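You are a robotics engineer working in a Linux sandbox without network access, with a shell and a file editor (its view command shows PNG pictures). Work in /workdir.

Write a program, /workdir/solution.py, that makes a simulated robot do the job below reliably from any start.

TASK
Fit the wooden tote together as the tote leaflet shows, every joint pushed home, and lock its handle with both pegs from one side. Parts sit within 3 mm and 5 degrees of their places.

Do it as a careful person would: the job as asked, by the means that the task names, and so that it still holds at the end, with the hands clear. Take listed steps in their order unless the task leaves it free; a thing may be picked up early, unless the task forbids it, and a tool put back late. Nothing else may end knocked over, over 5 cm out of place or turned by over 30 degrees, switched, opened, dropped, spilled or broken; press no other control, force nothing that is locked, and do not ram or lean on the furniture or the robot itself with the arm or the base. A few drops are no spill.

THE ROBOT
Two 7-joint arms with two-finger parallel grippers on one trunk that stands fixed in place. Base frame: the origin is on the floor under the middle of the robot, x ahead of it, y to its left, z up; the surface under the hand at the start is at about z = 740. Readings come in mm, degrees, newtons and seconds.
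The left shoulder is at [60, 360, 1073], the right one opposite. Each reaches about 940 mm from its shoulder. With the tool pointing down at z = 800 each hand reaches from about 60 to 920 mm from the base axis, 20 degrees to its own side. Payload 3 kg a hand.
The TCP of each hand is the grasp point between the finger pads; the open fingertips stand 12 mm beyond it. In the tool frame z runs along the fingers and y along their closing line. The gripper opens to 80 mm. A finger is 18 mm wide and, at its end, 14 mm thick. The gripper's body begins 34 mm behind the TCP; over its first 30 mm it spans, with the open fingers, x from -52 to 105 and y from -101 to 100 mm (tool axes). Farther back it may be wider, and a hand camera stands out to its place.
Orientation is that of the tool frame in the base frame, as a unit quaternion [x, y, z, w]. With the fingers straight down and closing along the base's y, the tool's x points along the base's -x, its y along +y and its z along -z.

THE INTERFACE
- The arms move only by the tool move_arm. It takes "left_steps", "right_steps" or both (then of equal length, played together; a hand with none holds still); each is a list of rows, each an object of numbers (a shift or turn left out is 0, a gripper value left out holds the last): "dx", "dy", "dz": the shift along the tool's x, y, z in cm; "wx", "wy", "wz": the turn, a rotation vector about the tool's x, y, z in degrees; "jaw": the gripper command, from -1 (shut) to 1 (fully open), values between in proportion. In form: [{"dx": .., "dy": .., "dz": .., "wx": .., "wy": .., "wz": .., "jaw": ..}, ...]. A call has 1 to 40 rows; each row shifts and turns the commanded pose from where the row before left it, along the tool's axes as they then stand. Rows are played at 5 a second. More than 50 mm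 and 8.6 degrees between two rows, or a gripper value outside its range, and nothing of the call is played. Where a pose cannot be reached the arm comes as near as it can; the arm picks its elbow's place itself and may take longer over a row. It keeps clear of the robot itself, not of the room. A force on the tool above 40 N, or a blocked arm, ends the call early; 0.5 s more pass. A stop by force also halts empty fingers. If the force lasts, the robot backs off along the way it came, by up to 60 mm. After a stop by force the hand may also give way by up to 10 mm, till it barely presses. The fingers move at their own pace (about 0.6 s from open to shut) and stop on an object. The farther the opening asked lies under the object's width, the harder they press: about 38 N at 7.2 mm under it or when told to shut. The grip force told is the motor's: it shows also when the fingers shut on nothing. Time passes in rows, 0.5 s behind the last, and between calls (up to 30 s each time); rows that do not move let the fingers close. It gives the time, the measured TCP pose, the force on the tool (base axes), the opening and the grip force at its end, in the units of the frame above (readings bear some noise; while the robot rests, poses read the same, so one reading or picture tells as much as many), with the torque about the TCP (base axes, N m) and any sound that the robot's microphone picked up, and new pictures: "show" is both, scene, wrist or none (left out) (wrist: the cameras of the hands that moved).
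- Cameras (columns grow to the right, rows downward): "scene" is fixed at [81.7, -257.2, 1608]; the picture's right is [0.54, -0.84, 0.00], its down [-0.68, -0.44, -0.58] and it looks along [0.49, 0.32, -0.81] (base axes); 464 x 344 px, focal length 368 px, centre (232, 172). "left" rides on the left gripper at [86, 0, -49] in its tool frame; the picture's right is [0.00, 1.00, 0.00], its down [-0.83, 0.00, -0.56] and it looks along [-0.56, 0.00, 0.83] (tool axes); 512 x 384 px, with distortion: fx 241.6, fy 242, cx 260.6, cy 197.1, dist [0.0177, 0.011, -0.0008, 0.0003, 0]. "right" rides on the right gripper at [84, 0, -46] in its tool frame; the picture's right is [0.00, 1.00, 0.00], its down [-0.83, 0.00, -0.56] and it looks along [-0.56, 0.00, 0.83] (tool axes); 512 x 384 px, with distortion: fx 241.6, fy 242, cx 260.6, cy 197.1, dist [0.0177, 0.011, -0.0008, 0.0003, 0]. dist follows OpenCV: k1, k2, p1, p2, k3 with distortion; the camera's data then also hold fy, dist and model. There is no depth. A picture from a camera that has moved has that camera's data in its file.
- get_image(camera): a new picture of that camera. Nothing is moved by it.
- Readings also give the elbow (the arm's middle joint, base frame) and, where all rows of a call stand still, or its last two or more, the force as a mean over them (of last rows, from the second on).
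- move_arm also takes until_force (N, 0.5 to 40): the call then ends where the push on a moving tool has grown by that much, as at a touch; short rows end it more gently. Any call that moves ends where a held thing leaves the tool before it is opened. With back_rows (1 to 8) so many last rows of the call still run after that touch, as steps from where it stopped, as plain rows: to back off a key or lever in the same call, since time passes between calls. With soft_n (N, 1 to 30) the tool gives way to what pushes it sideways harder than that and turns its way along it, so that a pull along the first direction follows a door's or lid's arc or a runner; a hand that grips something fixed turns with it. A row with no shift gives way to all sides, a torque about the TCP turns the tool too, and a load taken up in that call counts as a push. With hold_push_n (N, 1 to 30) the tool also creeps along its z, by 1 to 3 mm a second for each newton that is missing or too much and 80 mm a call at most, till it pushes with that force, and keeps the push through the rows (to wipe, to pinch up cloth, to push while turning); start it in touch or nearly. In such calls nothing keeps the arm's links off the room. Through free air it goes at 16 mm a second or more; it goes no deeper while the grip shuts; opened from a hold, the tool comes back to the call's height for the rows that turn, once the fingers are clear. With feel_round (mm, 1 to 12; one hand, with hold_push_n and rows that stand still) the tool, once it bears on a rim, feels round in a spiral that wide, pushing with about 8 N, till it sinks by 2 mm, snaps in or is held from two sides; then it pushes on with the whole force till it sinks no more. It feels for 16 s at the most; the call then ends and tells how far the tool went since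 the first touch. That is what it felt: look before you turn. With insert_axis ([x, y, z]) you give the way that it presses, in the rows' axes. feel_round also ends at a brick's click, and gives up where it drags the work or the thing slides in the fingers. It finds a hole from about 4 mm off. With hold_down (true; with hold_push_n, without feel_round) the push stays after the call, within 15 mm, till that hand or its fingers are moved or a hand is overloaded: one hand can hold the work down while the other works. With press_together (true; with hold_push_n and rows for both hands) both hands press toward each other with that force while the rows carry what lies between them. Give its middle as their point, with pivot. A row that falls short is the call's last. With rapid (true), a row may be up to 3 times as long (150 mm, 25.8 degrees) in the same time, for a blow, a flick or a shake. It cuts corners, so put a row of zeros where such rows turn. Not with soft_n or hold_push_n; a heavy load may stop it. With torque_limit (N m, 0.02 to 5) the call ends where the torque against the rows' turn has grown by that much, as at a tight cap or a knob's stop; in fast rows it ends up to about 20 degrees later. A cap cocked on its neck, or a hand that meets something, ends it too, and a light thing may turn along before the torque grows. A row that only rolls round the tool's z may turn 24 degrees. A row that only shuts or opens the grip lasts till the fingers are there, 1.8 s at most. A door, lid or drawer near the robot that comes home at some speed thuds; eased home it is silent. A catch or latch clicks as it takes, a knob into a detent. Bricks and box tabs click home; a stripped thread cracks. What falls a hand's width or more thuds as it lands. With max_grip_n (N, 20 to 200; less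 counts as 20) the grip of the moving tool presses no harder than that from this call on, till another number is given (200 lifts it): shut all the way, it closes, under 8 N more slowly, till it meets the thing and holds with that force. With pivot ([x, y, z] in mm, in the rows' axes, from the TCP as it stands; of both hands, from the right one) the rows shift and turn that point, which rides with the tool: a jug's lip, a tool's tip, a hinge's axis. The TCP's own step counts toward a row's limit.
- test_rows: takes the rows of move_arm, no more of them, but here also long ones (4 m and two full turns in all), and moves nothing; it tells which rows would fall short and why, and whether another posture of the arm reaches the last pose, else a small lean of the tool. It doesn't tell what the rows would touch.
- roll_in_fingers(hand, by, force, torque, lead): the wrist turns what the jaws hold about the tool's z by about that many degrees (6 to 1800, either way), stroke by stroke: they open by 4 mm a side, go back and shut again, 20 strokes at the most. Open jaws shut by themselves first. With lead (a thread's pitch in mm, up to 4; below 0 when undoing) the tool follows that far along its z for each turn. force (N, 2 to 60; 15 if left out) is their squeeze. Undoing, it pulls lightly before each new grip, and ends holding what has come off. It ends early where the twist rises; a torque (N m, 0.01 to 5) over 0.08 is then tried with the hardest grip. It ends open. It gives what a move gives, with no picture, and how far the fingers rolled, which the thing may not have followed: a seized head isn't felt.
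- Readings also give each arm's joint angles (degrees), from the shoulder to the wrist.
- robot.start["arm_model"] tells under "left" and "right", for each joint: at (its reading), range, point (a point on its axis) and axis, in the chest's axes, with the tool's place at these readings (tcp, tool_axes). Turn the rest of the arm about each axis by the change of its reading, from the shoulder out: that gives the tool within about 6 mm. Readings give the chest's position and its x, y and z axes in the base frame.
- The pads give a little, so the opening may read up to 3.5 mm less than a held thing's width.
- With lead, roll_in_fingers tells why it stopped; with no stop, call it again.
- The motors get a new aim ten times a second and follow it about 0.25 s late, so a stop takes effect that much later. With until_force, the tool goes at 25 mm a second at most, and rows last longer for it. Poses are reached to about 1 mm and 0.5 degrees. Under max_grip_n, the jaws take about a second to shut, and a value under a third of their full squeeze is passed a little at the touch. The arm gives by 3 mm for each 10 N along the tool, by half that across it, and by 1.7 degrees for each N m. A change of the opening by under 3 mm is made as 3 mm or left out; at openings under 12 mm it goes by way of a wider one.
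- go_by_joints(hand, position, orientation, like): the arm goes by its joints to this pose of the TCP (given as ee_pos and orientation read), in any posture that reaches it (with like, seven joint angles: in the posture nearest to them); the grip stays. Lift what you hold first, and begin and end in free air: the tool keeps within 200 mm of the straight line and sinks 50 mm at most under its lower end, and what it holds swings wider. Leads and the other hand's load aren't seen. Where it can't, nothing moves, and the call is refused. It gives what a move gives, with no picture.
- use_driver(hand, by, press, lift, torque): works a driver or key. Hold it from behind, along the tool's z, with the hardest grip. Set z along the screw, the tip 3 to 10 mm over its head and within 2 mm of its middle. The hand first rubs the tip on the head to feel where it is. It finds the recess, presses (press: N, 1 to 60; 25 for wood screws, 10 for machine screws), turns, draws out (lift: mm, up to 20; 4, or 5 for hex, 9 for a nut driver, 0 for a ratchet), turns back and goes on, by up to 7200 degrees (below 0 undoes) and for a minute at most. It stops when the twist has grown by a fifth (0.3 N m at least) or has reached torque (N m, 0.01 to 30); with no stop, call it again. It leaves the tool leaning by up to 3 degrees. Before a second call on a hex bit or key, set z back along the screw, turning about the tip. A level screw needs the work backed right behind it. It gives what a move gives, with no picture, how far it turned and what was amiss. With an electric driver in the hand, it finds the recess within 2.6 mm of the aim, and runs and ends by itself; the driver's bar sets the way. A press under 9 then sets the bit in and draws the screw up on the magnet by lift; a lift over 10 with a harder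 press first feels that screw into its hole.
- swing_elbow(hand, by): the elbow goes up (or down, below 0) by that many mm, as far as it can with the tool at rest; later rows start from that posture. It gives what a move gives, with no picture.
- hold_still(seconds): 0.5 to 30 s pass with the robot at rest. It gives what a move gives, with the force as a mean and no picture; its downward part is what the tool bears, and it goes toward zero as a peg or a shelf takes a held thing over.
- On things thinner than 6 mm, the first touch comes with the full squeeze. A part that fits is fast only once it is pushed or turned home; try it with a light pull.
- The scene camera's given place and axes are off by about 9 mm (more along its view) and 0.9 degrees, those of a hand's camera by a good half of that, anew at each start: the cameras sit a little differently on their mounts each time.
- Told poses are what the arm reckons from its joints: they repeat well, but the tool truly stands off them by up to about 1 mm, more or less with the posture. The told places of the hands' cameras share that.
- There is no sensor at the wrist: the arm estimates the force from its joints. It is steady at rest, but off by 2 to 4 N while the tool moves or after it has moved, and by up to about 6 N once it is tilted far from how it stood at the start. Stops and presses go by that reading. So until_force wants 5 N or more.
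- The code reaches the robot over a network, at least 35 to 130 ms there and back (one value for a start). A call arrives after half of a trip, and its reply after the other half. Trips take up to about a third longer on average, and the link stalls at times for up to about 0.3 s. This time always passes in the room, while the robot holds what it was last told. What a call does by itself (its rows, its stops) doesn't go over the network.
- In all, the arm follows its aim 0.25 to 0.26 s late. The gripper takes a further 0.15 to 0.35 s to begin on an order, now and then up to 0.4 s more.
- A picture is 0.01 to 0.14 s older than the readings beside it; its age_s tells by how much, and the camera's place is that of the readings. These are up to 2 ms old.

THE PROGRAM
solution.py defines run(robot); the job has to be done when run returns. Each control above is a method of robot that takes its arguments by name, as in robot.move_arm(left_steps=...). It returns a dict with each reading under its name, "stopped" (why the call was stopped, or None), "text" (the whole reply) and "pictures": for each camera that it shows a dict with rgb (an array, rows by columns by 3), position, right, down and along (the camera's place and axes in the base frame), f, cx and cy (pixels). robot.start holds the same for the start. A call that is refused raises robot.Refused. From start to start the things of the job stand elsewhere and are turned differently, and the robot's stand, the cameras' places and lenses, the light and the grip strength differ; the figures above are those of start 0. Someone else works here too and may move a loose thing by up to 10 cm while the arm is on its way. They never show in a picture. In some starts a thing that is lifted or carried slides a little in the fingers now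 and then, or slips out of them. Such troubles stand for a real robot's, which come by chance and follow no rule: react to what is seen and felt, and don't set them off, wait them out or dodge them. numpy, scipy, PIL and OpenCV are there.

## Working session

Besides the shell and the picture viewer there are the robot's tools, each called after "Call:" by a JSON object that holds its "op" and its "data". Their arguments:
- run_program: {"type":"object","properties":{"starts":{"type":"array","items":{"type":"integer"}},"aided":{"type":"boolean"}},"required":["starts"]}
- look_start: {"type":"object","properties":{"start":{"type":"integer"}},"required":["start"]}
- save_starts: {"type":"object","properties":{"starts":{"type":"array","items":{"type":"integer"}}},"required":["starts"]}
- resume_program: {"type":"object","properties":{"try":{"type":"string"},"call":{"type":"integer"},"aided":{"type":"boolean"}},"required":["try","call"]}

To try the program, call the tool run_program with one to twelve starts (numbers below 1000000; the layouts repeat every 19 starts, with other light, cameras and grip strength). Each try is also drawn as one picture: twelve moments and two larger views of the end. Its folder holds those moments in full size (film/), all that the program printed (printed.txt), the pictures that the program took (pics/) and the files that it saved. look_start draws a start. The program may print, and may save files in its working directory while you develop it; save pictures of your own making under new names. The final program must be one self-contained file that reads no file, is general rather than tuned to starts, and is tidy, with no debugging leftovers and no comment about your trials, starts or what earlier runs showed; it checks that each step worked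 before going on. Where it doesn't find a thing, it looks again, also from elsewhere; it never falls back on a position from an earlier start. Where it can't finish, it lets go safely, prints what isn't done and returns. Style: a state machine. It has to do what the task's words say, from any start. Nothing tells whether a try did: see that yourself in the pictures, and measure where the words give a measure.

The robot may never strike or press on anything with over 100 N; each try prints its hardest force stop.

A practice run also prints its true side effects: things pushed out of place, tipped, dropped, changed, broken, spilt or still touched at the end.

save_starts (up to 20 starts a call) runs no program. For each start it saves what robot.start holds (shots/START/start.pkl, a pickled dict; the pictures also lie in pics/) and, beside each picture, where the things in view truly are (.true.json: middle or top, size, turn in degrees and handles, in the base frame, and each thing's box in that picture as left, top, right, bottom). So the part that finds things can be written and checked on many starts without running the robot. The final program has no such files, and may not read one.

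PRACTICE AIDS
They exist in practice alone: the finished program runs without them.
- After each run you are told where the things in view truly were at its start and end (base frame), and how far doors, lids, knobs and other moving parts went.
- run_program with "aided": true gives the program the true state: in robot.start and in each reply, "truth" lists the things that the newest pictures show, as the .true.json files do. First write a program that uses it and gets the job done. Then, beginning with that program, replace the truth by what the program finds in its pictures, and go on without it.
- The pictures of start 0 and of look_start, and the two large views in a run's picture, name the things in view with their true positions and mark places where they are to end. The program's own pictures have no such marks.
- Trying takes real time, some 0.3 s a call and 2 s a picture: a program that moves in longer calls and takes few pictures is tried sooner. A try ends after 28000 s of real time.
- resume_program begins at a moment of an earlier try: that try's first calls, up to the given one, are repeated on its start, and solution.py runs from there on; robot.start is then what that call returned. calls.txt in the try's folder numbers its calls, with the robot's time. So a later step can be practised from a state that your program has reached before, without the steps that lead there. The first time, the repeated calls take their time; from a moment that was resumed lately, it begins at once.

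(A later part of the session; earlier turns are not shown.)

```bash
cd /workdir; cat src/20_fit.py src/25_spot.py
```

```text
# ---------------------------------------------------------------- pictures and fitting

def finger_blocks(gap):
    """The two fingers in the tool frame."""
    parts = [(-9, 9, 0, 14, -8, 12), (-10, 10, 6, 22, -20, -4), (-11, 11, 0, 27, -36, -20)]
    return [block(x0, x1, *sorted((side * (gap / 2 + y0), side * (gap / 2 + y1))), z0, z1)
            for side in (-1, 1) for x0, x1, y0, y1, z0, z1 in parts]


PAINTS = {      # log red/green, log blue/green and log green, each less that of the table
    "table": [(0, 0, 0), (0.05, -0.1, -0.6)],
    "blue": [(-0.18, 0.32, -0.4), (-0.08, 0.18, -1.0)],
    "red": [(0.75, -0.07, -0.8)],
    "orange": [(0.37, -0.27, -0.1), (0.42, -0.3, -0.5)],
    "pine": [(0.19, -0.12, 0.2), (0.22, -0.2, -0.15)],
    "brown": [(0.33, -0.08, -0.7), (0.3, -0.12, -1.2)],
    "white": [(0.07, 0.1, 0.3)],
}


class View:
    """A picture of a hand camera, with the tool's pose and opening at that moment."""

    def __init__(self, arm, picture, tool, gap):
        self.arm, self.tool, self.rgb = arm, tool, picture["rgb"]
        self.focal = np.array([picture["f"], picture.get("fy", picture["f"])])
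        self.centre = np.array([picture["cx"], picture["cy"]]) - 0.5
        self.lens = np.array(picture.get("dist", np.zeros(5)), float)
        self.size, self.load = np.array(self.rgb.shape[1::-1]), arm.load
        self.fingers = np.array(finger_blocks(gap)) + np.array([[-1.5], [1.5]])

    def tones(self):
        return cv2.GaussianBlur(16 * np.sqrt(self.rgb.astype(np.float32) + 4), (0, 0), 0.6)

    def paints(self):
        """For each pixel, the number of the nearest of PAINTS."""
        tint = np.log(cv2.blur(self.rgb, (2, 2)).astype(np.float32) + 4)
        tint = np.dstack([tint[..., 0] - tint[..., 1], tint[..., 2] - tint[..., 1], tint[..., 1]])
        table = tint[(np.abs(tint[..., 0] + 0.14) < 0.16) & (tint[..., 1] < -0.02) & (tint[..., 2] > 4.2)]
        tint -= np.median(table, 0) if len(table) > 5000 else (-0.06, -0.12, 5.0)
        weights = np.float32([1, 1, 0.04])
        return np.argmin([np.min([(tint - np.float32(shade)) ** 2 @ weights for shade in shades], 0) for shades in PAINTS.values()], 0).astype(np.int8)

    @property
    def camera(self):
        return self.tool @ self.arm.mount

    def pixels(self, local):
        """Pixels of points in the camera's frame."""
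        depth = np.maximum(local[:, 2], 1e-3)
        x, y = (local[:, 0] / depth).clip(-2, 2), (local[:, 1] / depth).clip(-2, 2)
        k1, k2, p1, p2, k3 = self.lens
        r2 = x * x + y * y
        gain = 1 + r2 * (k1 + r2 * (k2 + r2 * k3))
        bent = np.stack([x * gain + 2 * p1 * x * y + p2 * (r2 + 2 * x * x), y * gain + p1 * (r2 + 2 * y * y) + 2 * p2 * x * y], 1)
        return bent * self.focal + self.centre

    def project(self, points):
        """Pixels of points in the base frame, and which of them the picture holds clear of the fingers."""
        local = apply(inv(self.camera), points)
        pixels = self.pixels(local)
        shown = (local[:, 2] > 15) & (pixels > 3).all(1) & (pixels < self.size - 4).all(1)
        low = np.nonzero(shown & (pixels[:, 1] > 0.65 * self.size[1]))[0]
        eye = self.arm.mount[:3, 3]
        shown[low] = ~crosses(self.fingers, eye, apply(inv(self.tool), points[low]) - eye + 1e-6)
        return pixels, shown


class Thing:
    """Something in the room.  Its pose is given in the base frame, or in the tool frame while an arm holds it."""

    def __init__(self, kind, pose, shape=None):
        self.kind, self.shape, self.pose, self.holder = kind, shape or SHAPES[kind], pose, None

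    def place(self, view=None):
        """The pose in the base frame, now or in that view."""
        if self.holder is None:
            return self.pose
        return (view.tool if view and view.arm is self.holder else self.holder.pose) @ self.pose

    def hides(self, view, points, slack):
        back = inv(self.place(view))
        return self.shape.hides(apply(back, view.camera[:3, 3]), apply(back, points), slack)


def visible_edges(view, thing, others):
    """Edge points of a thing that the view shows, and their directions, in the thing's frame."""
    pose = thing.place(view)
    points, ways = thing.shape.edges(apply(inv(pose), view.camera[:3, 3]))
    world = apply(pose, points)
    shown = view.project(world)[1] & (world[:, 2] > TABLE - 4)
    for other in others:
        slack = 0.35 if other is thing else -3 if other.holder and not thing.holder else 0.9
        shown[shown] = ~other.hides(view, world[shown], slack)
    return points[shown], ways[shown]


def find_edges(tones, pixels, normals, reach):
    """Offset along each normal to the likeliest edge within reach pixels, and that edge's contrast."""
    steps = np.arange(-reach - 1, reach + 1.01, 0.5)
    across = normals[:, ::-1] * (-1, 1)
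    profile = 0
    for aside in (-1.5, 0, 1.5):
        at = (pixels[:, None] + steps[:, None] * normals[:, None] + aside * across[:, None]).astype(np.float32)
        profile = profile + cv2.remap(tones, at[..., 0], at[..., 1], cv2.INTER_LINEAR, borderMode=cv2.BORDER_REPLICATE) / 3
    slope = np.linalg.norm(profile[:, 2:] - profile[:, :-2], axis=2)
    peaks = (slope[:, 1:-1] >= slope[:, 2:]) & (slope[:, 1:-1] > slope[:, :-2])
    merit = np.sqrt(slope[:, 1:-1]) * peaks * np.exp(-(steps[2:-2] / reach) ** 2)
    best, rows = merit.argmax(1) + 1, np.arange(len(pixels))
    before, peak, after = slope[rows, best - 1], slope[rows, best], slope[rows, best + 1]
    fine = (0.5 * (before - after) / np.minimum(before - 2 * peak + after, -1e-6)).clip(-1, 1)
    return steps[best + 1] + 0.5 * fine, peak * (merit.max(1) > 0)


class Body:
    """Things that move as one in a fit.  play is how far they may stray in their frame (mm, then degrees)."""

    def __init__(self, things, play, frame=None):
        self.things = things
        self.frame = things[0].pose if frame is None else frame
        self.first = self.frame
        self.seats = [inv(self.frame) @ thing.pose for thing in things]
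        self.play = np.r_[play[:3], np.radians(play[3:])]
        self.match = self.count = 0
        self.doubt = self.play

    def put(self, frame):
        self.frame = frame
        for thing, seat in zip(self.things, self.seats):
            thing.pose = frame @ seat


COARSE = (12, 9, 7, 5, 4, 3, 2.5, 2, 2)
WIDE = (16, 14, *COARSE)
FINE = (5, 4, 3, 2.5, 2, 2)
MOUNT_PLAY = np.r_[6, 6, 12, np.radians([1, 1, 1])]


def fit(views, bodies, others=(), reaches=FINE, arms=()):
    """Move the bodies, and the cameras of the given arms on their mounts, till drawn and seen edges agree.

    Each body gets match (the share of its edge points that found their edge), count and doubt.
    """
    solids = {*others, *[thing for body in bodies for thing in body.things]}
    size = 6 * (len(bodies) + len(arms))
    shown = {}
    for round_, reach in enumerate(reaches):
        normal, pull = np.zeros((size, size)), np.zeros(size)
        for b, body in enumerate(bodies):
            found = total = 0
            for (v, view), (t, thing) in itertools.product(enumerate(views), enumerate(body.things)):
                if round_ % 3 == 0:
                    shown[b, v, t] = visible_edges(view, thing, solids)
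                points, ways = shown[b, v, t]
                if not len(points):
                    continue
                seen = inv(view.camera) @ thing.place(view)
                local = apply(seen, points)
                pixels = view.pixels(local)
                along = view.pixels(apply(seen, points + ways)) - pixels
                normals = unit(along)[:, ::-1] * (-1, 1)
                offset, contrast = find_edges(view.tones, pixels, normals, reach)
                long = np.linalg.norm(along, axis=1) * local[:, 2] > 0.25 * view.focal[0]
                weight = long * ((contrast - 2.5) / 6).clip(0, 1) / (1 + (offset / (0.22 * reach)) ** 2)
                found += (long * ((contrast - 2) / 2).clip(0, 1) * (np.abs(offset) < 1)).sum()
                total += long.sum()
                slope = normals * view.focal / local[:, 2:]
                slope = np.c_[slope, -(slope * local[:, :2]).sum(1) / local[:, 2]]
                own = slope @ (seen @ inv(body.seats[t]))[:3, :3]
                jacobian = np.zeros((len(points), size))
                jacobian[:, 6 * b:6 * b + 6] = np.c_[own, np.cross(apply(body.seats[t], points), own)]
                if view.arm in arms:
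                    k = 6 * (len(bodies) + arms.index(view.arm))
                    jacobian[:, k:k + 6] = -np.c_[slope, np.cross(local, slope)]
                normal += jacobian.T @ (jacobian * weight[:, None])
                pull += jacobian.T @ (weight * offset)
            body.match, body.count = found / max(total, 1), total
        strays = [(untwist(inv(body.first) @ body.frame), body.play) for body in bodies]
        strays += [(untwist(inv(arm.told_mount) @ arm.mount), MOUNT_PLAY) for arm in arms]
        stray, play = np.hstack([s for s, _ in strays]), np.hstack([p for _, p in strays]) + 1e-6
        spread = np.linalg.inv(normal + np.diag(play ** -2))
        step = (spread @ (pull - stray / play ** 2)).reshape(-1, 6)
        for body, move, doubt in zip(bodies, step, np.sqrt(np.diag(spread)).reshape(-1, 6)):
            body.put(body.frame @ twist(move))
            body.doubt = doubt
        for arm, move in zip(arms, step[len(bodies):]):
            arm.mount = arm.mount @ twist(move)


def edginess(view, body, frames, others):
    """For each of these frames of the body, how well its drawn edges lie on edges of its own paint."""
    total, count = np.zeros(len(frames)), 10
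    for thing, seat in zip(body.things, body.seats):
        points, ways = visible_edges(view, thing, {*others, *body.things})
        if len(points):
            poses = inv(view.camera) @ thing.place(view) @ inv(thing.pose) @ np.array(frames) @ seat
            first, second = [view.pixels((np.c_[at, np.ones(len(at))] @ poses[:, :3].transpose(0, 2, 1)).reshape(-1, 3)) for at in (points, points + ways)]
            normals = 2 * unit(second - first)[:, ::-1] * (-1, 1)
            layers = np.dstack([view.tones, np.float32(view.paints == list(PAINTS).index(thing.shape.paint))])
            one, two = [cv2.remap(layers, np.float32(at).reshape(len(frames), -1, 2), None, cv2.INTER_LINEAR, borderMode=cv2.BORDER_REPLICATE)
                        for at in (first - normals, first + normals)]
            total += (np.tanh(np.linalg.norm(one - two, axis=2) / 20) * (0.3 + np.maximum(one, two)[..., 3])).sum(1)
            count += len(points)
    return total / count


def best_fit(views, body, frames, others, tries=3, reaches=COARSE):
    """Fit the body from the likeliest few of these frames, and leave it where it fitted best."""
    best, origin = None, body.frame
    if len(frames) > tries:
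        frames = [frames[k] for k in np.argsort(-sum(edginess(view, body, frames, others) for view in views))[:tries]]
    for frame in frames:
        body.first = frame
        body.put(frame)
        fit(views, [body], others, reaches)
        merit = body.match * body.count / (body.count + 10)
        if best is None or merit > best[0]:
            best = merit, body.frame, body.match, body.count
    _, frame, body.match, body.count = best
    body.put(frame)
    body.first = origin
    return body


# ---------------------------------------------------------------- searching the pictures

CELL = 4.0
WORKTOP = (280, 1000, -460, 860)        # the searched area: x from, to, y from, to
LOOKS = {"pine": ("pine", "orange"), "orange": ("orange", "pine"), "red": ("red",), "brown": ("brown",)}    # what a paint may be taken for


class Plan:
    """What some views show on level grids over an area of the table."""

    def __init__(self, views, area=WORKTOP):
        self.views, self.levels = views, {}
        self.xs, self.ys = np.arange(area[0], area[1], CELL), np.arange(area[2], area[3], CELL)

    def shares(self, paint, height):
        """For each cell at that height: the weight of the views that show the paint there, and of all that show the cell."""
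        if height not in self.levels:
            cells = np.stack(np.meshgrid(self.xs, self.ys, height, indexing="ij"), -1).reshape(-1, 3)
            shares = np.zeros((len(PAINTS), len(cells)), np.float32)
            for view in self.views:
                pixels, shown = view.project(cells)
                if view.load:
                    shown &= ~view.load.hides(view, cells, -2)
                columns, rows = np.rint(pixels[shown]).astype(int).T
                shares[view.paints[rows, columns], shown] += unit(view.camera[:3, 3] - cells[shown])[:, 2] ** 4
            self.levels[height] = shares.reshape(-1, len(self.xs), len(self.ys))
        return self.levels[height][list(PAINTS).index(paint)], self.levels[height].sum(0)

    def spot(self, things, count=3):
        """Likely places of things that stand together: (score, shift and turn on the table), best first.

        The things are given as they would rest about the origin.  A place scores where the views show
        the paint of each top face on that face, and at least one view shows another paint beside it.
        """
        boxes = [(np.sort(apply(thing.pose, box), 0), "brown" if thing.kind == "lid" and k > 1 else thing.shape.paint)
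                 for thing in things for k, box in enumerate(thing.shape.hull)]
        half = int(max(np.linalg.norm(np.abs(box[:, :2]).max(0)) for box, _ in boxes) / CELL) + 5
        steps = CELL * np.arange(-half, half + 1)
        cells = np.stack(np.meshgrid(steps, steps, indexing="ij"), -1)
        terms, covered, weight = [], np.zeros(cells.shape[:2], bool), 0
        for top, paint in sorted({(round(box[1, 2]), paint) for box, paint in boxes}, reverse=True):
            away = np.min([np.maximum(box[0, :2] - cells, cells - box[1, :2]).max(2) for box, own in boxes
                           if own == paint and round(box[1, 2]) >= top], 0)
            inside, outside = (away <= 0) & ~covered, (away > 4) & (away < 16) & ~covered
            covered |= inside
            if inside.sum() > 15:
                painted, seen = self.shares(paint, top - 2)
                worth = np.float32(inside.sum() ** 0.25)
                terms.append((painted / (seen + 0.03), inside * worth / np.float32(inside.sum())))
                terms.append((-((painted + 0.02) / (seen + 0.04)) ** 3, outside * worth / np.float32(outside.sum())))
                weight += worth
        size = [cv2.getOptimalDFTSize(len(axis) + half) for axis in (self.xs, self.ys)]
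        spectra = [fft.rfft2(evidence, size) for evidence, _ in terms]
        best, best_turn = np.full((len(self.xs), len(self.ys)), -1.0), 0
        for degrees in range(0, 360, 6):
            warp = cv2.getRotationMatrix2D((half, half), degrees + 180, 1)
            total = sum(spectrum * fft.rfft2(cv2.warpAffine(pattern, warp, pattern.shape), size) for spectrum, (_, pattern) in zip(spectra, terms))
            score = fft.irfft2(total, size)[half:half + len(self.xs), half:half + len(self.ys)] / weight
            best_turn, best = np.where(score > best, degrees, best_turn), np.maximum(score, best)
        places = []
        for _ in range(count):
            i, j = np.unravel_index(best.argmax(), best.shape)
            places.append((best[i, j], shift(self.xs[i], self.ys[j]) @ turn(Z, best_turn[i, j])))
            best[max(i - 5, 0):i + 6, max(j - 5, 0):j + 6] = -1
        return places

    def bare(self):
        """The middles of the cells where the bare table is seen."""
        cells = np.stack(np.meshgrid(self.xs, self.ys, indexing="ij"), -1)
        return cells[ndimage.binary_opening(self.shares("table", TABLE)[0] > 0)]

    def wall(self):
        """How far to the left the table top is seen to reach."""
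        table = self.shares("table", TABLE)[0] > 0
        return self.ys[np.nonzero(table.sum(0) > 20)[0].max(initial=0)]

    def leaflet(self):
        """How far ahead the foot of the leaflets stands."""
        painted, seen = self.shares("white", TABLE)
        white = ndimage.binary_opening(painted > 0.7 * seen, np.ones((3, 8))) & (self.xs[:, None] > 650)
        return self.xs[np.nonzero(white.sum(1) > 25)[0].min(initial=len(self.xs) - 1)] - CELL


class Cloud:
    """For each point in a box, how the views speak for (1) or against (-1) a part's paint that no known thing accounts for."""

    def __init__(self, views, part, room, box, pitch):
        self.shape, self.corner, self.pitch = part.shape, box[0], pitch
        known, table = [thing for thing in room.things if thing is not part], room.box()[:, :2]
        cells = np.stack(np.meshgrid(*[np.arange(low, high, pitch) for low, high in box.T], indexing="ij"), -1)
        self.cells = cells.reshape(-1, 3)
        ayes, noes = np.zeros((2, len(self.cells)))
        for view in views:
            pixels, shown = view.project(self.cells)
            for thing in known:
                shown[shown] = ~thing.hides(view, self.cells[shown], -2)
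            columns, rows = np.rint(pixels[shown]).astype(int).T
            painted = shown.copy()
            painted[shown] = np.isin(view.paints[rows, columns], [list(PAINTS).index(paint) for paint in LOOKS[part.shape.paint]])
            noes += shown & ~painted
            rays = self.cells - view.camera[:3, 3]
            feet = self.cells + rays * (self.cells[:, 2:] - TABLE) / (-rays[:, 2:]).clip(1)
            painted &= ((feet[:, :2] > table[0]) & (feet[:, :2] < table[1])).all(1)
            for thing in known:
                if thing.shape.paint in LOOKS[part.shape.paint]:
                    painted[painted] = ~thing.hides(view, feet[painted], -3)
            ayes += painted
        votes = ((ayes - 2 * noes) / (ayes + noes + 1)).clip(-1, 1)
        for thing in known:
            local = apply(inv(thing.place()), self.cells)
            near = ((local > thing.shape.bounds[0]) & (local < thing.shape.bounds[1])).all(1)
            near[near] = thing.shape.distance(local[near]) < -1.5
            votes[near] = -1
        self.votes = votes.reshape(cells.shape[:3])

    def lumps(self, earlier):
        """The middles of the thickest lumps of the paint that an earlier cloud did not have."""
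        new = self.votes - ndimage.maximum_filter(earlier.votes, 3).clip(0.3)
        mass = ndimage.gaussian_filter(new.clip(0), self.shape.radius / 6 / self.pitch, mode="constant").ravel()
        for _ in range(3):
            if mass.max() > 0:
                yield (middle := self.cells[mass.argmax()])
                mass[np.linalg.norm((self.cells - middle)[:, :2], axis=1) < self.shape.radius] = 0

    def poses(self, count):
        """Poses in which the part lies well within the paint, by a random search."""
        random, middle = np.random.default_rng(0), self.shape.bounds.mean(0)
        points = self.shape.grid[self.shape.distance(self.shape.grid) < 0.5] - middle
        points = 0.94 * random.permutation(points)[:250]

        def worth(places, turns):
            at = (places[:, None] + points @ turns.as_matrix().transpose(0, 2, 1) - self.corner) / self.pitch
            return ndimage.map_coordinates(self.votes, at.reshape(-1, 3).T, order=1, cval=-1).reshape(len(places), -1).mean(1)

        odds = self.votes.ravel().clip(0) ** 4 + 1e-9
        places, turns = random.choice(self.cells, 8000, p=odds / odds.sum()), Rotation.random(8000, random)
        worths = worth(places, turns)
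        for keep, size in zip(np.geomspace(600, 100, 70).astype(int), np.geomspace(7, 0.5, 70)):
            best = np.argsort(-worths)[:keep]
            places, turns, worths = places[best], turns[best], worths[best]
            steps = random.normal(0, size, (keep, 6)) * (random.random((keep, 6)) < 0.5)
            trial = places + steps[:, :3], turns * Rotation.from_rotvec(steps[:, 3:] / (self.shape.bounds[1] - middle)[[2, 0, 0]])
            better = (found := worth(*trial)) > worths
            places[better], turns[better], worths[better] = trial[0][better], trial[1][better], found[better]
        poses = []
        for k in np.argsort(-worths):
            pose = twist(np.r_[places[k], turns[k].as_rotvec()]) @ shift(*-middle)
            if len(poses) < count and all(np.abs(apply(pose, points) - apply(other, points)).max() > 8 for other in poses):
                poses.append(pose)
        return poses


def kit():
    """The things as they are laid out, in groups that stand together about the origin."""
    board = TABLE + 20
    return [
        [Thing("floor", shift(z=TABLE + 18))],
        [Thing("long stand", shift(z=TABLE)), *[Thing("divider", shift(0, y, board)) for y in (-77, -27)],
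         *[Thing("end", shift(0, y, board)) for y in (25, 77)]],
        [Thing("short stand", shift(z=TABLE)), *[Thing("side", shift(0, y, board)) for y in (-26, 26)]],
        [Thing("peg rest", shift(z=TABLE)), *[Thing("peg", shift(-27, y, board)) for y in (-24.5, 24.5)]],
        [Thing("lid", shift(z=TABLE + 6))],
        [Thing("handle", shift(z=TABLE + 15))],
    ]
```

```bash
cd /workdir; cat src/30_arm.py
```

```text
# ---------------------------------------------------------------- the arms

GIRTH = 55
HAND_BALLS = np.array([(0, -55, -65), (0, 55, -65), (65, 0, -70), (0, 0, -65), (0, 0, -130), (0, 0, -190), (0, 0, -245)], float)


class Trouble(Exception):
    """A step did not go as planned."""


class Chain:
    """Kinematics of one arm."""

    def __init__(self, start, hand):
        model, axes, chest = start["arm_model"][hand], np.array(start["chest axes"]).T, np.array(start["chest position"])
        self.zero, self.limits = np.array(model["at"]), np.array(model["range"])
        self.points, self.axes = np.array(model["point"]) @ axes.T + chest, unit(np.array(model["axis"]) @ axes.T)
        self.tool = shift(*(axes @ model["tcp"] + chest))
        self.tool[:3, :3] = Rotation.from_matrix(axes @ np.array(model["tool_axes"]).T).as_matrix()

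    def forward(self, joints):
        """The tool's pose, and a point and the axis of each joint."""
        frame, points, axes = np.eye(4), np.empty((7, 3)), np.empty((7, 3))
        for k, angle in enumerate(np.radians(joints - self.zero)):
            points[k], axes[k] = apply(frame, self.points[k]), frame[:3, :3] @ self.axes[k]
            link = np.eye(4)
            link[:3, :3] = spin(self.axes[k] * angle)
            link[:3, 3] = self.points[k] - link[:3, :3] @ self.points[k]
            frame = frame @ link
        return frame @ self.tool, points, axes

    def solve(self, pose, joints, swivel):
        """Joint angles near the given ones that reach the pose with the third joint at swivel, or None."""
        for _ in range(30):
            tool, points, axes = self.forward(joints)
            miss = np.r_[pose[:3, 3] - tool[:3, 3], 300 * cv2.Rodrigues(pose[:3, :3] @ tool[:3, :3].T)[0].ravel(),
                         100 * np.radians(swivel - joints[2])]
            if np.linalg.norm(miss) < 0.5:
                return joints
            jacobian = np.vstack([np.cross(axes, tool[:3, 3] - points).T, 300 * axes.T, 100 * np.eye(7)[2]])
            step = np.degrees(np.linalg.solve(jacobian.T @ jacobian + 100 * np.eye(7), jacobian.T @ miss))
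            moved = (joints + step * min(1, 30 / np.abs(step).max())).clip(self.limits[:, 0] + 2, self.limits[:, 1] - 2)
            if np.abs(moved - joints).max() < 0.02:
                break
            joints = moved
        return None

    def postures(self, pose, swivel):
        """Elbow-up postures that reach the pose."""
        way = pose[:3, 3] - 210 * pose[:3, 2] - self.points[0]
        bearing = np.degrees(np.arctan2(way[1], way[0]))
        roll = heading(pose @ inv(DOWN)) - bearing
        for last in (roll - 360, roll, roll + 360):
            last *= self.axes[6, 2]
            if self.limits[6, 0] - 45 < last < self.limits[6, 1] + 45:
                guess = np.array([(bearing * self.axes[0, 2]) - 0.7 * swivel, 15, swivel, 110, 0, 55, last])
                joints = self.solve(pose, guess.clip(*self.limits.T), swivel)
                if joints is not None:
                    yield joints

    def skeleton(self, joints):
        """Centres of balls of radius GIRTH that cover the forearm, the wrist and the hand."""
        tool, points, axes = self.forward(joints)
        forearm = np.linspace(points[3], points[4], 9)
        return np.vstack([forearm, forearm[4:] + 70 * axes[5], forearm[4:] - 70 * axes[5], apply(tool, HAND_BALLS)])

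    def strain(self, joints):
        """How awkward a posture is: near the joints' limits, stretched out or with the elbow swung aside."""
        room = np.minimum(joints - self.limits[:, 0], self.limits[:, 1] - joints)
        return (((20 - room).clip(0) / 8) ** 2).sum() + (max(0, 62 - joints[3]) / 10) ** 2 + (joints[2] / 40) ** 2 + (joints[4] / 90) ** 2


def camera_pose(picture):
    pose = shift(*picture["position"])
    pose[:3, :3] = Rotation.from_matrix(np.array([picture[k] for k in ("right", "down", "along")]).T).as_matrix()
    return pose


class Arm:
    """One arm with its hand and camera.  pose is where the tool is, aim where it is told to be."""

    def __init__(self, robot, hand):
        self.robot, self.hand = robot, hand
        self.side = 1 if hand == "left" else -1
        self.chain = Chain(robot.start, hand)
        self.read(robot.start)
        self.aim = self.pose
        self.mount = self.told_mount = inv(self.pose) @ camera_pose(robot.start["pictures"][hand])
        self.load = self.grip = None

    def read(self, reply):
        self.pose = shift(*reply[self.hand + "_ee_pos"])
        self.pose[:3, :3] = Rotation.from_quat(reply[self.hand + "_orientation"]).as_matrix()
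        self.joints = np.array(reply[self.hand + "_joint angles"], float)
        self.gap = reply[self.hand + "_finger_gap"]
        self.force = np.array(reply[self.hand + "_force"], float)
        self.stopped = reply["stopped"]
        if self.stopped:
            self.aim = self.pose

    def view(self, reply):
        """The reply's picture.  The camera's axes are told more finely than the tool's, so they refine the pose."""
        picture = reply["pictures"][self.hand]
        self.pose = self.pose.copy()
        self.pose[:3, :3] = camera_pose(picture)[:3, :3] @ self.told_mount[:3, :3].T
        return View(self, picture, self.pose, self.gap)

    def play(self, rows, **options):
        reply = self.robot.move_arm(**{self.hand + "_steps": rows}, **options)
        self.read(reply)
        return reply

    def look(self):
        return self.view(self.play([{}, {}], show="wrist"))

    def rows(self, target, step):
        """Rows along the straight line from the aim to the target."""
        way, angle = target[:3, 3] - self.aim[:3, 3], np.degrees(untwist(inv(self.aim) @ target)[3:])
        count = max(1, int(np.ceil(max(np.linalg.norm(way) / step, np.linalg.norm(angle) / min(6, step)))))
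        rows, axes = [], self.aim[:3, :3]
        for _ in range(count):
            values = np.r_[axes.T @ way / 10, angle] / count
            rows.append(dict(zip(("dx", "dy", "dz", "wx", "wy", "wz"), map(float, values))))
            axes = axes @ spin(np.radians(angle) / count)
        return rows

    def path(self, targets, step=25.0, rest=0, **options):
        """Move in straight lines through the targets, step mm a row.  True if nothing stopped it."""
        rows = []
        for target in targets:
            rows += self.rows(target, step)
            self.aim = target
        rows += [{}] * rest
        for first in range(0, len(rows), 40):
            self.play(rows[first:first + 40], **options)
            if self.stopped:
                return False
        return True

    def line(self, target, step=25.0, **options):
        return self.path([target], step, **options)

    def rest(self):
        """Stand still for a moment and give the force on the tool."""
        stopped = self.stopped
        self.play([{}, {}])
        self.stopped = stopped
        return self.force

    def settle(self, target):
        """Move to a near target with a last row that is large enough to be followed closely."""
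        return self.path([shift(z=2) @ target @ turn(Z, 1.3)], 10) and self.line(target)

    def swing(self, target, joints):
        """Move by the joints into the given posture.  True if the arm got there."""
        try:
            self.read(self.robot.go_by_joints(hand=self.hand, position=target[:3, 3].tolist(), like=joints.tolist(),
                                              orientation=Rotation.from_matrix(target[:3, :3]).as_quat().tolist()))
        except self.robot.Refused as why:
            log("    REFUSED", why, self.joints, joints, show(self.pose), show(target))
            return False
        self.aim = self.pose
        return not self.stopped

    def jaws(self, gap, **options):
        self.play([{"jaw": float(np.clip(gap / 40 - 1, -1, 1))}, {}, {}, {}], **options)


def gaze(arm, target, distance, bearing, slope):
    """Tool pose whose camera looks at the target along that bearing, slope degrees below the horizon."""
    camera = shift(*target) @ turn(Z, bearing) @ turn(Y, slope + 90) @ turn(Z, 90) @ shift(z=-distance)
    return camera @ inv(arm.mount)
```

```bash
cd /workdir; cat src/40_plan.py
```

```text
# ---------------------------------------------------------------- planning

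HAND_BODY = [block(-20, 20, -103, 103, -60, -34), block(-27, 27, -103, 103, -80, -60), block(-33, 33, -103, 103, -106, -80),
             block(-52, -20, -18, 18, -82, -41), block(74, 113, -14, 14, -86, -48), block(27, 86, -14, 14, -100, -70),
             block(-47, 47, -47, 47, -240, -106), block(-90, 90, -47, 47, -150, -112), block(-47, 47, -90, 90, -150, -112)]
LEAFLET_LEAN = np.radians(27)
TALLEST = TABLE + 160
AMPLE = 14.0        # a clearance beyond which more is no better


@functools.cache
def hand_shape(gap):
    return Shape(None, HAND_BODY + finger_blocks(gap), pitch=8.0)


def clearance(shape, pose, things):
    """Least distance of a solid at that pose from the things, up to AMPLE."""
    least = AMPLE
    for thing in things:
        seen = inv(thing.pose) @ pose
        if np.linalg.norm(seen[:3, 3]) > shape.radius + thing.shape.radius + AMPLE:
            continue
        for solid, points in ((thing.shape, apply(seen, shape.points)), (shape, apply(inv(seen), thing.shape.points))):
            near = ((points > solid.bounds[0] - least) & (points < solid.bounds[1] + least)).all(1)
            least = solid.distance(points[near]).min(initial=least)
    return least


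def cramp(room):
    """The cost of a clearance."""
    return np.inf if room < 2.5 else 3 * (max(AMPLE - room, 0) / (AMPLE - 2.5)) ** 3


def gap_between(balls, others):
    """The gap between two skeletons."""
    return np.linalg.norm(balls[:, None] - others, axis=2).min() - 2 * GIRTH


def crowding(balls, others):
    return cramp(gap_between(balls, others) / 4)


class Room:
    """What the arms have to keep clear of."""

    def __init__(self, things):
        self.things = things
        self.wall, self.leaflet, self.bare = 540, 820, None
        self.failed = collections.Counter()     # how often each grip has gone wrong

    def measure(self, plan):
        """Take the wall, the leaflets and the bare table top from the views."""
        self.wall, self.leaflet = plan.wall(), plan.leaflet()
        covered = [apply(thing.pose, thing.shape.grid)[:, :2] for thing in self.things]
        self.bare = cKDTree(np.vstack([plan.bare(), *covered]))

    def copy(self):
        room = copy.copy(self)
        room.things = [copy.copy(thing) for thing in self.things]
        return room

    def box(self):
        """The space in which a part may lie."""
        return block(WORKTOP[0], self.leaflet, WORKTOP[2], self.wall - 10, TABLE, TALLEST + 20)

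    def table_room(self, thing, pose):
        """Clearance of a thing that rests at that pose; there is none off the table or on something unknown."""
        if self.bare.query(apply(pose, thing.shape.grid)[:, :2])[0].max() > 12:
            return 0
        others = [other for other in self.things if other is not thing and other.holder is None]
        return min(self.free(apply(pose, thing.shape.points)), clearance(thing.shape, pose, others))

    def free(self, points):
        """Least distance of the points from the wall and the leaflets."""
        x, y, z = points.T
        ahead = (self.leaflet - x) * np.cos(LEAFLET_LEAN) + (z - TABLE).clip(None, 360) * np.sin(LEAFLET_LEAN)
        return min(ahead.min(), self.wall - 8 - y.max())

    def hand_room(self, tool, gap, spare=()):
        """Clearance of the hand at that pose; the spare things are not counted."""
        shape = hand_shape(round(gap))
        points = apply(tool, shape.points)
        things = [thing for thing in self.things if thing.holder is None and thing not in spare]
        return min(self.free(points), points[:, 2].min() - TABLE + 4, clearance(shape, tool, things))

    def arm_room(self, arm, joints):
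        """Clearance of the forearm and the wrist."""
        balls = arm.chain.skeleton(joints)[:-len(HAND_BALLS)]
        low = balls[balls[:, 2] < TALLEST + GIRTH + 40]
        gaps = [thing.shape.distance(apply(inv(thing.pose), low)).min() for thing in self.things if len(low) and thing.holder is None]
        return min(self.free(balls[:9]) - 75, min(gaps, default=np.inf) - GIRTH)

    def posture(self, arm, poses, other=None):
        """The easiest posture in which the arm passes through these poses, clear of the other arm's skeleton.

        It gives the strain and the joints at the last pose.
        """
        best = np.inf, None
        for swivel in (0, -30, 30):
            for joints in arm.chain.postures(poses[0], swivel):
                strain = 0
                for pose in poses:
                    joints = arm.chain.solve(pose, joints, swivel)
                    if joints is None or (room := self.arm_room(arm, joints)) < 0:
                        break
                    crowd = 0 if other is None else crowding(arm.chain.skeleton(joints), other)
                    strain = max(strain, arm.chain.strain(joints) + (max(0, 40 - room) / 20) ** 2 + crowd)
                else:
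                    if strain < best[0]:
                        best = strain, joints
            if best[0] < 0.6:
                break
        return best


class Grip:
    """A way to hold a part: the tool's pose in the part's frame, and how the open hand stands off that as it closes."""

    def __init__(self, point, yaw, tilt, width, opening, cost=0.0, aside=0, lean=0, face=np.eye(4)):
        self.tool = shift(*point) @ face @ turn(Z, yaw) @ DOWN @ turn(Y, tilt)
        self.onset = self.tool @ shift(y=aside) @ turn(X, lean)
        self.width, self.opening = width, opening + 2 * abs(aside)
        self.cost = cost + (tilt / 35) ** 2 + abs(aside) / 12 + abs(lean) / 7
        self.name = point, yaw, tilt, aside, lean

    def way(self, pose, *distances):
        """The open hand's poses at these distances from a part at that pose."""
        return [shift(*distance * way_out(pose @ self.tool)) @ pose @ self.onset for distance in distances]


def way_out(tool):
    """The direction along the pads that is nearest to straight up."""
    return unit(Z - tool[2, 1] * tool[:3, 1])


def grabs(points, faces, yaws, width, high):
    """Grips across a part that lies with one of these faces up, with the TCP that high over the points.  It may stay cocked in them."""
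    return [Grip(point + (high + abs(tilt) / 9) * face[:3, 2], 0, tilt, width, min(width + 24, 80), abs(lean) / 5, face=face @ turn(Z, yaw) @ turn(X, lean))
            for point, face, yaw, tilt, lean in itertools.product(points, faces, yaws, (0, -20, 20, -40, 40), (0, -15, 15))]


def mirrored(pairs):
    return sorted({(side * a, side * b) for a, b in pairs for side in (-1, 1)})


TILTS = (-30, -15, 0, 15, 30)
GRIPS = {
    "end": [Grip((0, 0, 113), yaw, tilt, 60, 80) for yaw in (-90, 90) for tilt in TILTS],
    "side": [Grip((x, 0, 42), yaw, tilt, 12, 28, (x / 45) ** 2 + (tilt < 0)) for x in (-66, -16, 0, 16, 66) for yaw in (0, 180) for tilt in TILTS],
    "divider": [Grip((x * side, 0, 49), 90 - 90 * side, tilt, 12, 26, (x / 45) ** 2) for side in (-1, 1)
                for x, tilt in ((26, 45), (30, 40), (36, 35), (42, 30), (48, 25), (56, 20), (62, 15), (62, 10))],
    "lid": [Grip((0, 0, 22), yaw, tilt, 20, 40, 0, *offset) for yaw in range(0, 360, 15) for tilt in TILTS
            for offset in mirrored([(0, 0), (14, 0), (12, 10)])],
    "handle": [Grip((x, 0, 7), yaw, tilt, 26, 42, (x / 45) ** 2, *offset) for x in (-70, -35, 0, 35, 70) for yaw in (0, 180)
               for tilt in (0, 20) for offset in mirrored([(0, 0), (10, 0), (18, 0), (6, 10), (14, 10), (6, 18), (14, 18)])],
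    "peg": [Grip((-13.5 - tilt / 9, 0, high), 180, tilt, 18, 28, high / 2 + abs(offset[0]) / 8, *offset) for tilt in (-15, 0, 15, 30) for high in (0, 5)
            for offset in mirrored([(0, 0), (10, 0), (0, 10), (0, 20), (10, 10), (10, 20), (-10, 20)])],
}
FLAT = turn(X, 90), turn(X, -90)
GRABS = {       # for a part that has fallen over; it then has to be passed to the other hand
    "end": grabs([70 * Z, 85 * Z], FLAT, (-90, 90), 60, 5) + grabs([-11 * Z], FLAT, (-90, 90), 50, 5),
    "side": grabs([(x, 0, 28) for x in (-119, -78, -56, 56, 78, 119)], FLAT, (0, 180), 56, 8),
    "divider": grabs([(x, 0, 28) for x in (-63, -34, -15, 15, 34, 63)], FLAT, (0, 180), 56, 8),
    "lid": grabs([y * Y for y in (-25, 0, 25)], [turn(X, 180)], (-90, 90), 62, 13.5),
    "handle": grabs([x * X for x in (-70, -35, 35, 70)], FLAT, (0, 180), 30, 2),
    "peg": grabs([56 * X], [turn(Y, 90)], range(0, 360, 45), 8, 0),
}

ORDER = ("end", "side", "divider", "lid", "handle", "peg")
SEATS = {       # in the floor's frame
    "end": [shift(x) @ turn(Z, 90) for x in (-100, 100)],
    "side": [shift(0, y) for y in (-50, 50)],
    "divider": [shift(x) @ turn(Z, 90) for x in (-38, 38)],
    "lid": [shift(z=56)],
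    "handle": [shift(z=120)],
    "peg": [shift(x, -30 * side, 120) @ turn(Z, 90 * side) for side in (-1, 1) for x in (-100, 100)],
}
TRAVEL = {"end": 17, "side": 56, "divider": 56, "lid": 6, "handle": 30, "peg": 64}      # from first touch to home
LEADS = {"end": -17 * Z, "side": 14 * Z, "divider": 14 * Z, "lid": -6 * Z, "handle": -15 * Z, "peg": 64 * X}   # what goes in first
TOPS = {"floor": (0, 0, 0), "end": (20, 0, 135), "side": (0, 0, 56), "divider": (0, 0, 56), "lid": (0, 0, 27), "handle": (0, 0, 15)}
NO_WAY = 100.0      # the cost of what can't be done


def joint_axes(kind):
    """Two ways aside and the way out of a joint, in its seat's frame."""
    return np.array([Z, Y, -X]).T if kind == "peg" else np.eye(3)


def short_of(kind, seat, distance):
    """A part's pose that far short of its seat."""
    return seat @ shift(*distance * joint_axes(kind)[:, 2])


def shortfall(kind, pose, seat):
    """How far the outer of a part's two ends stands from home along its way in."""
    ends = SHAPES[kind].bounds * X
    return ((apply(inv(seat) @ pose, ends) - ends) @ joint_axes(kind)[:, 2]).max()


def in_joint(kind, pose, seat, beyond=-4):
    """Whether a part stands in line with its seat, and no more than beyond mm short of entering it."""
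    *aside, out = apply(inv(seat), pose[:3, 3]) @ joint_axes(kind)
    lined_up = abs(pose[:3, 0] @ seat[:3, 0]) > 0.96 and pose[:3, 2] @ seat[:3, 2] > 0.96
    return lined_up and np.linalg.norm(aside) < 10 + max(beyond, 0) and -8 < out < TRAVEL[kind] + max(beyond, -TRAVEL[kind] / 4)


def righted(kind, pose):
    """Of the poses in which a part looks the same, the most upright one."""
    rolls = {"peg": range(360), "handle": (0, 180)}.get(kind, (0,))
    return min((pose @ turn(X, roll) for roll in rolls), key=slant)


def lying(thing):
    """The level pose of a thing that stands the right way up on the bare table, or else None."""
    level = footing(thing.pose) @ shift(z=-thing.shape.bounds[0, 2])
    return level if thing.holder is None and max(apart(level, thing.pose)) < 3 else None


def levelled(shape, pose):
    """The pose of a board that hangs askew in its stand, turned level about the rail that bears it."""
    first, last = apply(pose, shape.bounds * X)
    pivot = first + (last - first) * np.clip((TABLE + 20 - first[2]) / (last[2] - first[2] + 1e-6), 0, 1)
    return shift(*pivot) @ turn(Z, heading(pose)) @ shift(-apply(inv(pose), pivot)[0])


def open_seats(tote, kind):
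    """The free seats for that kind, in the floor's frame.  The second peg goes in from the side of the first."""
    taken = [inv(tote[0].pose) @ thing.pose for thing in tote if thing.kind == kind]
    seats = [seat for seat in SEATS[kind] if all(apart(seat, pose)[0] > 65 for pose in taken)]
    return [seat for seat in seats if kind != "peg" or all(seat[1, 3] * pose[1, 3] > 0 for pose in taken)]


def fingertips(point, yaw, tilt):
    """The tool's pose with the lowest edge of the shut fingers at that point."""
    return Grip(point, yaw, tilt, 0, 0).tool @ shift(9 * np.sign(tilt), 0, -12)


def stroke(arm, joints, tool, seat):
    """The arm's skeleton at both ends of a peg's way in; tool is the tool's pose in the peg's frame."""
    ends = [arm.chain.solve(short_of("peg", seat, distance) @ tool, joints, joints[2]) for distance in (0, TRAVEL["peg"] + 6)]
    return np.vstack([arm.chain.skeleton(end) for end in (joints, *ends) if end is not None])


def plan_hold(room, arm, floor, seat, worker):
    """How the arm can best hold the tote down by its handle, as near the middle as may be, while a peg goes into the seat.

    worker is the skeleton of the arm that pushes the peg.  It gives the cost, the tool's pose and the joints.
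    """
    best, side = (np.inf, None, None), -np.sign(apply(inv(floor), seat[:3, 3])[0])
    holds = []
    for along, tilt, yaw in itertools.product((25, 45, 70), (0, -20, 20, -40, 40, -55, 55), range(0, 360, 30)):
        tool = floor @ fingertips((side * along, 0, 135), yaw, tilt)
        holds.append(((tilt / 50) ** 2 + (along / 45) ** 2 + crowding(apply(tool, HAND_BALLS), worker), tool))
    for cost, tool in sorted(holds, key=lambda hold: hold[0]):
        if cost < best[0] and (cost := cost + cramp(room.hand_room(shift(z=AMPLE) @ tool, 0))) < best[0]:
            strain, joints = room.posture(arm, [shift(z=60) @ tool, tool], worker)
            best = min(best, (cost + strain, tool, joints), key=lambda hold: hold[0])
    return best


def hold_costs(room, arms, floor, seat):
    """For each arm that could push a peg into the seat, what it costs the other to hold the tote down."""
    costs, tool = {}, min(GRIPS["peg"], key=lambda grip: grip.cost).tool
    for arm, helper in (arms, arms[::-1]):
        _, joints = room.posture(arm, [short_of("peg", seat, TRAVEL["peg"]) @ tool, seat @ tool])
        if joints is not None:
            costs[arm] = plan_hold(room, helper, floor, seat, stroke(arm, joints, tool, seat))[0]
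    return costs


def pick_cost(room, part, grip):
    """What it costs to set the open hand round a part."""
    if (part.pose @ grip.onset)[2, 2] > -0.5:
        return np.inf
    return grip.cost + 4 * room.failed[grip] + cramp(room.hand_room(part.pose @ grip.onset, grip.opening, [part]))


def put_costs(room, part, tool, width, seat):
    """For each way round that the part may go in: the cost, how far above its seat it has to be let go, and that seat."""
    peg = part.kind == "peg"
    slack = 3 * peg + 2.5 * bool(part.holder)
    if tool[2, 2] > -0.4:
        return [(np.inf, 0, seat)]
    return [(*min((short / 7 + cramp(room.hand_room(shift(z=short) @ pose @ tool, width + 8, [part]) + slack), short)
                  for short in ((10, 14, 18, 23) if part.kind == "divider" else (0,))), pose)
            for pose in ([seat] if peg else [seat, seat @ turn(Z, 180)])]


def put_posture(room, arm, kind, tool, seat):
    return room.posture(arm, [seat @ tool, shift(z=40) @ short_of(kind, seat, TRAVEL[kind]) @ tool])


def plan_move(room, arms, part, seat):
    """The cheapest way to bring the part to the seat; arms tells which may do it, and at what extra cost.

    It is (cost, arm, grip, the seat as the part will stand, how far above that it has to be let go).
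    """
    holder, best = part.holder, (NO_WAY,)
    for grip in [holder.grip] if holder else sorted(GRIPS[part.kind], key=lambda grip: grip.cost):
        if grip.cost > best[0]:
            break
        pick, tool = (0, inv(part.pose)) if holder else (pick_cost(room, part, grip), grip.tool)
        puts = put_costs(room, part, tool, grip.width, seat) if pick < best[0] else []
        for arm, extra in arms.items():
            if holder not in (None, arm) or all(pick + extra + put[0] >= best[0] for put in puts):
                continue
            extra += 0 if holder else pick + room.posture(arm, grip.way(part.pose, 0, 90))[0]
            for cost, short, pose in puts:
                if cost + extra < best[0]:
                    move = cost + extra + put_posture(room, arm, part.kind, tool, pose)[0], arm, grip, pose, short
                    best = min(best, move, key=lambda move: move[0])
    return best


def plan_meeting(room, giver, held, taker, grip):
    """Where in the air a part can best be passed on: the cost and the part's pose.  held is the giver's tool in the part's frame."""
    up = unit(-held[:3, 2] - grip.tool[:3, 2])
    ahead = giver.side * unit(np.cross(apply(held, -150 * Z) - apply(grip.tool, -150 * Z), up))
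    level, best = np.eye(4), (np.inf, None)
    level[:3, :3] = ahead, np.cross(up, ahead), up
    for x, yaw, pitch in itertools.product((480, 560), (0, -35, 35, -70, 70), (0, -25, 25)):
        pose = shift(x, 0, TALLEST + 150) @ turn(Z, yaw) @ turn(Y, pitch) @ level @ shift(*-(held + grip.tool)[:3, 3] / 2)
        cost, joints = room.posture(giver, [pose @ held])
        if cost < best[0] and way_out(pose @ grip.tool) @ (pose @ grip.tool)[:3, 2] < -0.7:
            cost += room.posture(taker, grip.way(pose, 0, 130), giver.chain.skeleton(joints)[:-len(HAND_BALLS)])[0]
            hand = Thing("hand", pose @ held, hand_shape(60))
            cost += cramp(min(clearance(hand_shape(grip.opening), tool, [hand]) for tool in grip.way(pose, 25, 50, 90)))
            best = min(best, (cost, pose), key=lambda meeting: meeting[0])
    return best


def plan_relay(room, arms, part, seats):
    """The cheapest way to pick a part up as it lies, or hold it as it is held, and pass it to the other hand for one of the seats.

    It is (cost, giver, its grip, the taker's grip, the part's pose as it is passed).
    """
    holder, options, best = part.holder, [], (NO_WAY,)
    for giver, taker in (arms, arms[::-1]):
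        if holder:
            picks = [(0, holder.grip, inv(part.pose))] * (giver is holder)
        else:
            picks = [(cost + room.posture(giver, grab.way(part.pose, 0, 90))[0], grab, grab.tool)
                     for grab in GRABS[part.kind] + GRIPS[part.kind][::3] if (cost := pick_cost(room, part, grab)) < NO_WAY]
        picks = sorted(picks, key=lambda pick: pick[0])[:30]
        puts = [(grip.cost + min(cost + put_posture(room, taker, part.kind, grip.tool, pose)[0] if cost < NO_WAY else cost
                                 for seat in seats for cost, _, pose in put_costs(room, part, grip.tool, grip.width, seat)), grip)
                for grip in GRIPS[part.kind] if picks and np.allclose(grip.onset, grip.tool)]
        for (pick, grab, held), (put, grip) in itertools.product(picks, puts):
            if pick + put < NO_WAY:
                between = clearance(hand_shape(grip.opening), grip.tool, [Thing("hand", held, hand_shape(grab.opening))])
                options.append((pick + put + 4 * room.failed[grip] + cramp(between - 4), giver, grab, held, taker, grip))
    for cost, giver, grab, held, taker, grip in sorted(options, key=lambda option: option[0])[:40]:
        if cost < best[0] - 1:
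            extra, meeting = plan_meeting(room, giver, held, taker, grip)
            best = min(best, (cost + extra, giver, grab, grip, meeting), key=lambda relay: relay[0])
    return best


def plan_rest(room, arm):
    """The best place on the table for what the arm holds, with its gripped side up: the cost, the tool's pose and the joints."""
    part, best = arm.load, (NO_WAY, None, None)
    face = min((turn(X, roll) for roll in range(0, 360, 90)), key=lambda face: (face @ inv(part.pose))[2, 2])
    low = TABLE + 0.5 - apply(face, part.shape.bounds)[:, 2].min()
    for x, y, yaw in itertools.product(range(380, 760, 40), range(-240, 480, 40), range(0, 360, 30)):
        pose = shift(x, y, low) @ turn(Z, yaw) @ face
        tool, cost = pose @ inv(part.pose), np.hypot(x - 520, y - 150 * arm.side) / 100
        if cost < best[0] and (cost := cost + cramp(room.table_room(part, pose))) < best[0]:
            if (cost := cost + cramp(room.hand_room(shift(z=AMPLE) @ tool, arm.grip.opening))) < best[0]:
                strain, joints = room.posture(arm, [tool, shift(z=60) @ tool])
                best = min(best, (cost + strain, tool, joints), key=lambda rest: rest[0])
    return best


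def plan_step(room, arms, tote, kind):
    """Share the open seats among the loose parts of that kind.  Gives (part, seat, move) for each, the easiest first."""
    floor, parts = tote[0].pose, [thing for thing in room.things if thing.kind == kind and thing not in tote]
    seats, moves = open_seats(tote, kind), {}
    for s, seat in enumerate(seats):
        extras = hold_costs(room, arms, floor, floor @ seat) if kind == "peg" else dict.fromkeys(arms, 0)
        moves.update({(part, s): plan_move(room, extras, part, floor @ seat) for part in parts})
    shares = [[(part, floor @ seats[s], moves[part, s]) for part, s in zip(parts, order)]
              for order in itertools.permutations(range(len(seats)), len(parts))
              if kind != "peg" or len({seats[s][1, 3] for s in order}) == 1]
    best = min(shares, key=lambda steps: sum(move[0] for _, _, move in steps))
    return sorted(best, key=lambda step: step[2][0])


def rehearse(room, arms, way, kinds):
    """The worst cost of a move for each of these kinds, if the job were done with the floor shifted by way."""
    room, costs = room.copy(), {}
    tote = room.things[:1]
    tote[0].pose = shift(*way) @ tote[0].pose
    for kind in ORDER:
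        if kind in kinds:
            costs[kind] = max(move[0] for _, _, move in plan_step(room, arms, tote, kind))
        for part, seat in zip([thing for thing in room.things if thing.kind == kind], SEATS[kind]):
            part.pose, part.holder = tote[0].pose @ seat, None
            tote.append(part)
    return costs


def plan_press(room, arms, part, poses):
    """The easiest way to bear on a part with shut fingers at these poses of it; arms tells the extra cost of each.

    It gives the cost, the arm, the tool's pose in the part's frame and the joints at the last pose.
    """
    best = (np.inf,)
    for tilt, yaw in itertools.product((0, 15, -15, 30), (180,) if part.kind == "peg" else (0, 90, 180, 270)):
        if part.kind == "peg":
            tool = Grip((-16, 0, -5), yaw, tilt, 0, 0).tool @ shift(-9, 0, -12)
        else:
            tool = fingertips(TOPS[part.kind], yaw, tilt)
        cost = (tilt / 20) ** 2 + cramp(min(room.hand_room(pose @ tool, 0, [part]) for pose in poses) + 3)
        for arm, extra in arms.items():
            if cost + extra < best[0]:
                strain, joints = room.posture(arm, [poses[0] @ tool, shift(z=70) @ poses[-1] @ tool])
                best = min(best, (cost + extra + strain, arm, tool, joints), key=lambda press: press[0])
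    return best


def plan_drag(room, arms, thing, way):
    return plan_press(room, {arm: 0 for arm in arms if not arm.load}, thing, [shift(*way) @ thing.pose, thing.pose])


def drag_ways(room, arms, thing):
    """The shifts by which a thing on the table can be dragged, the short ones first."""
    here = min(room.table_room(thing, thing.pose), 6)
    for distance, angle in itertools.product((25, 40, 60, 90), np.arange(12) * np.pi / 6):
        way = distance * np.array([np.cos(angle), np.sin(angle), 0])
        rooms = [room.table_room(thing, shift(*share * way) @ thing.pose) for share in (0.25, 0.5, 0.75, 1)]
        if min(rooms) > here - 0.5 and rooms[-1] > 6 and plan_drag(room, arms, thing, way)[0] < NO_WAY:
            yield way
```

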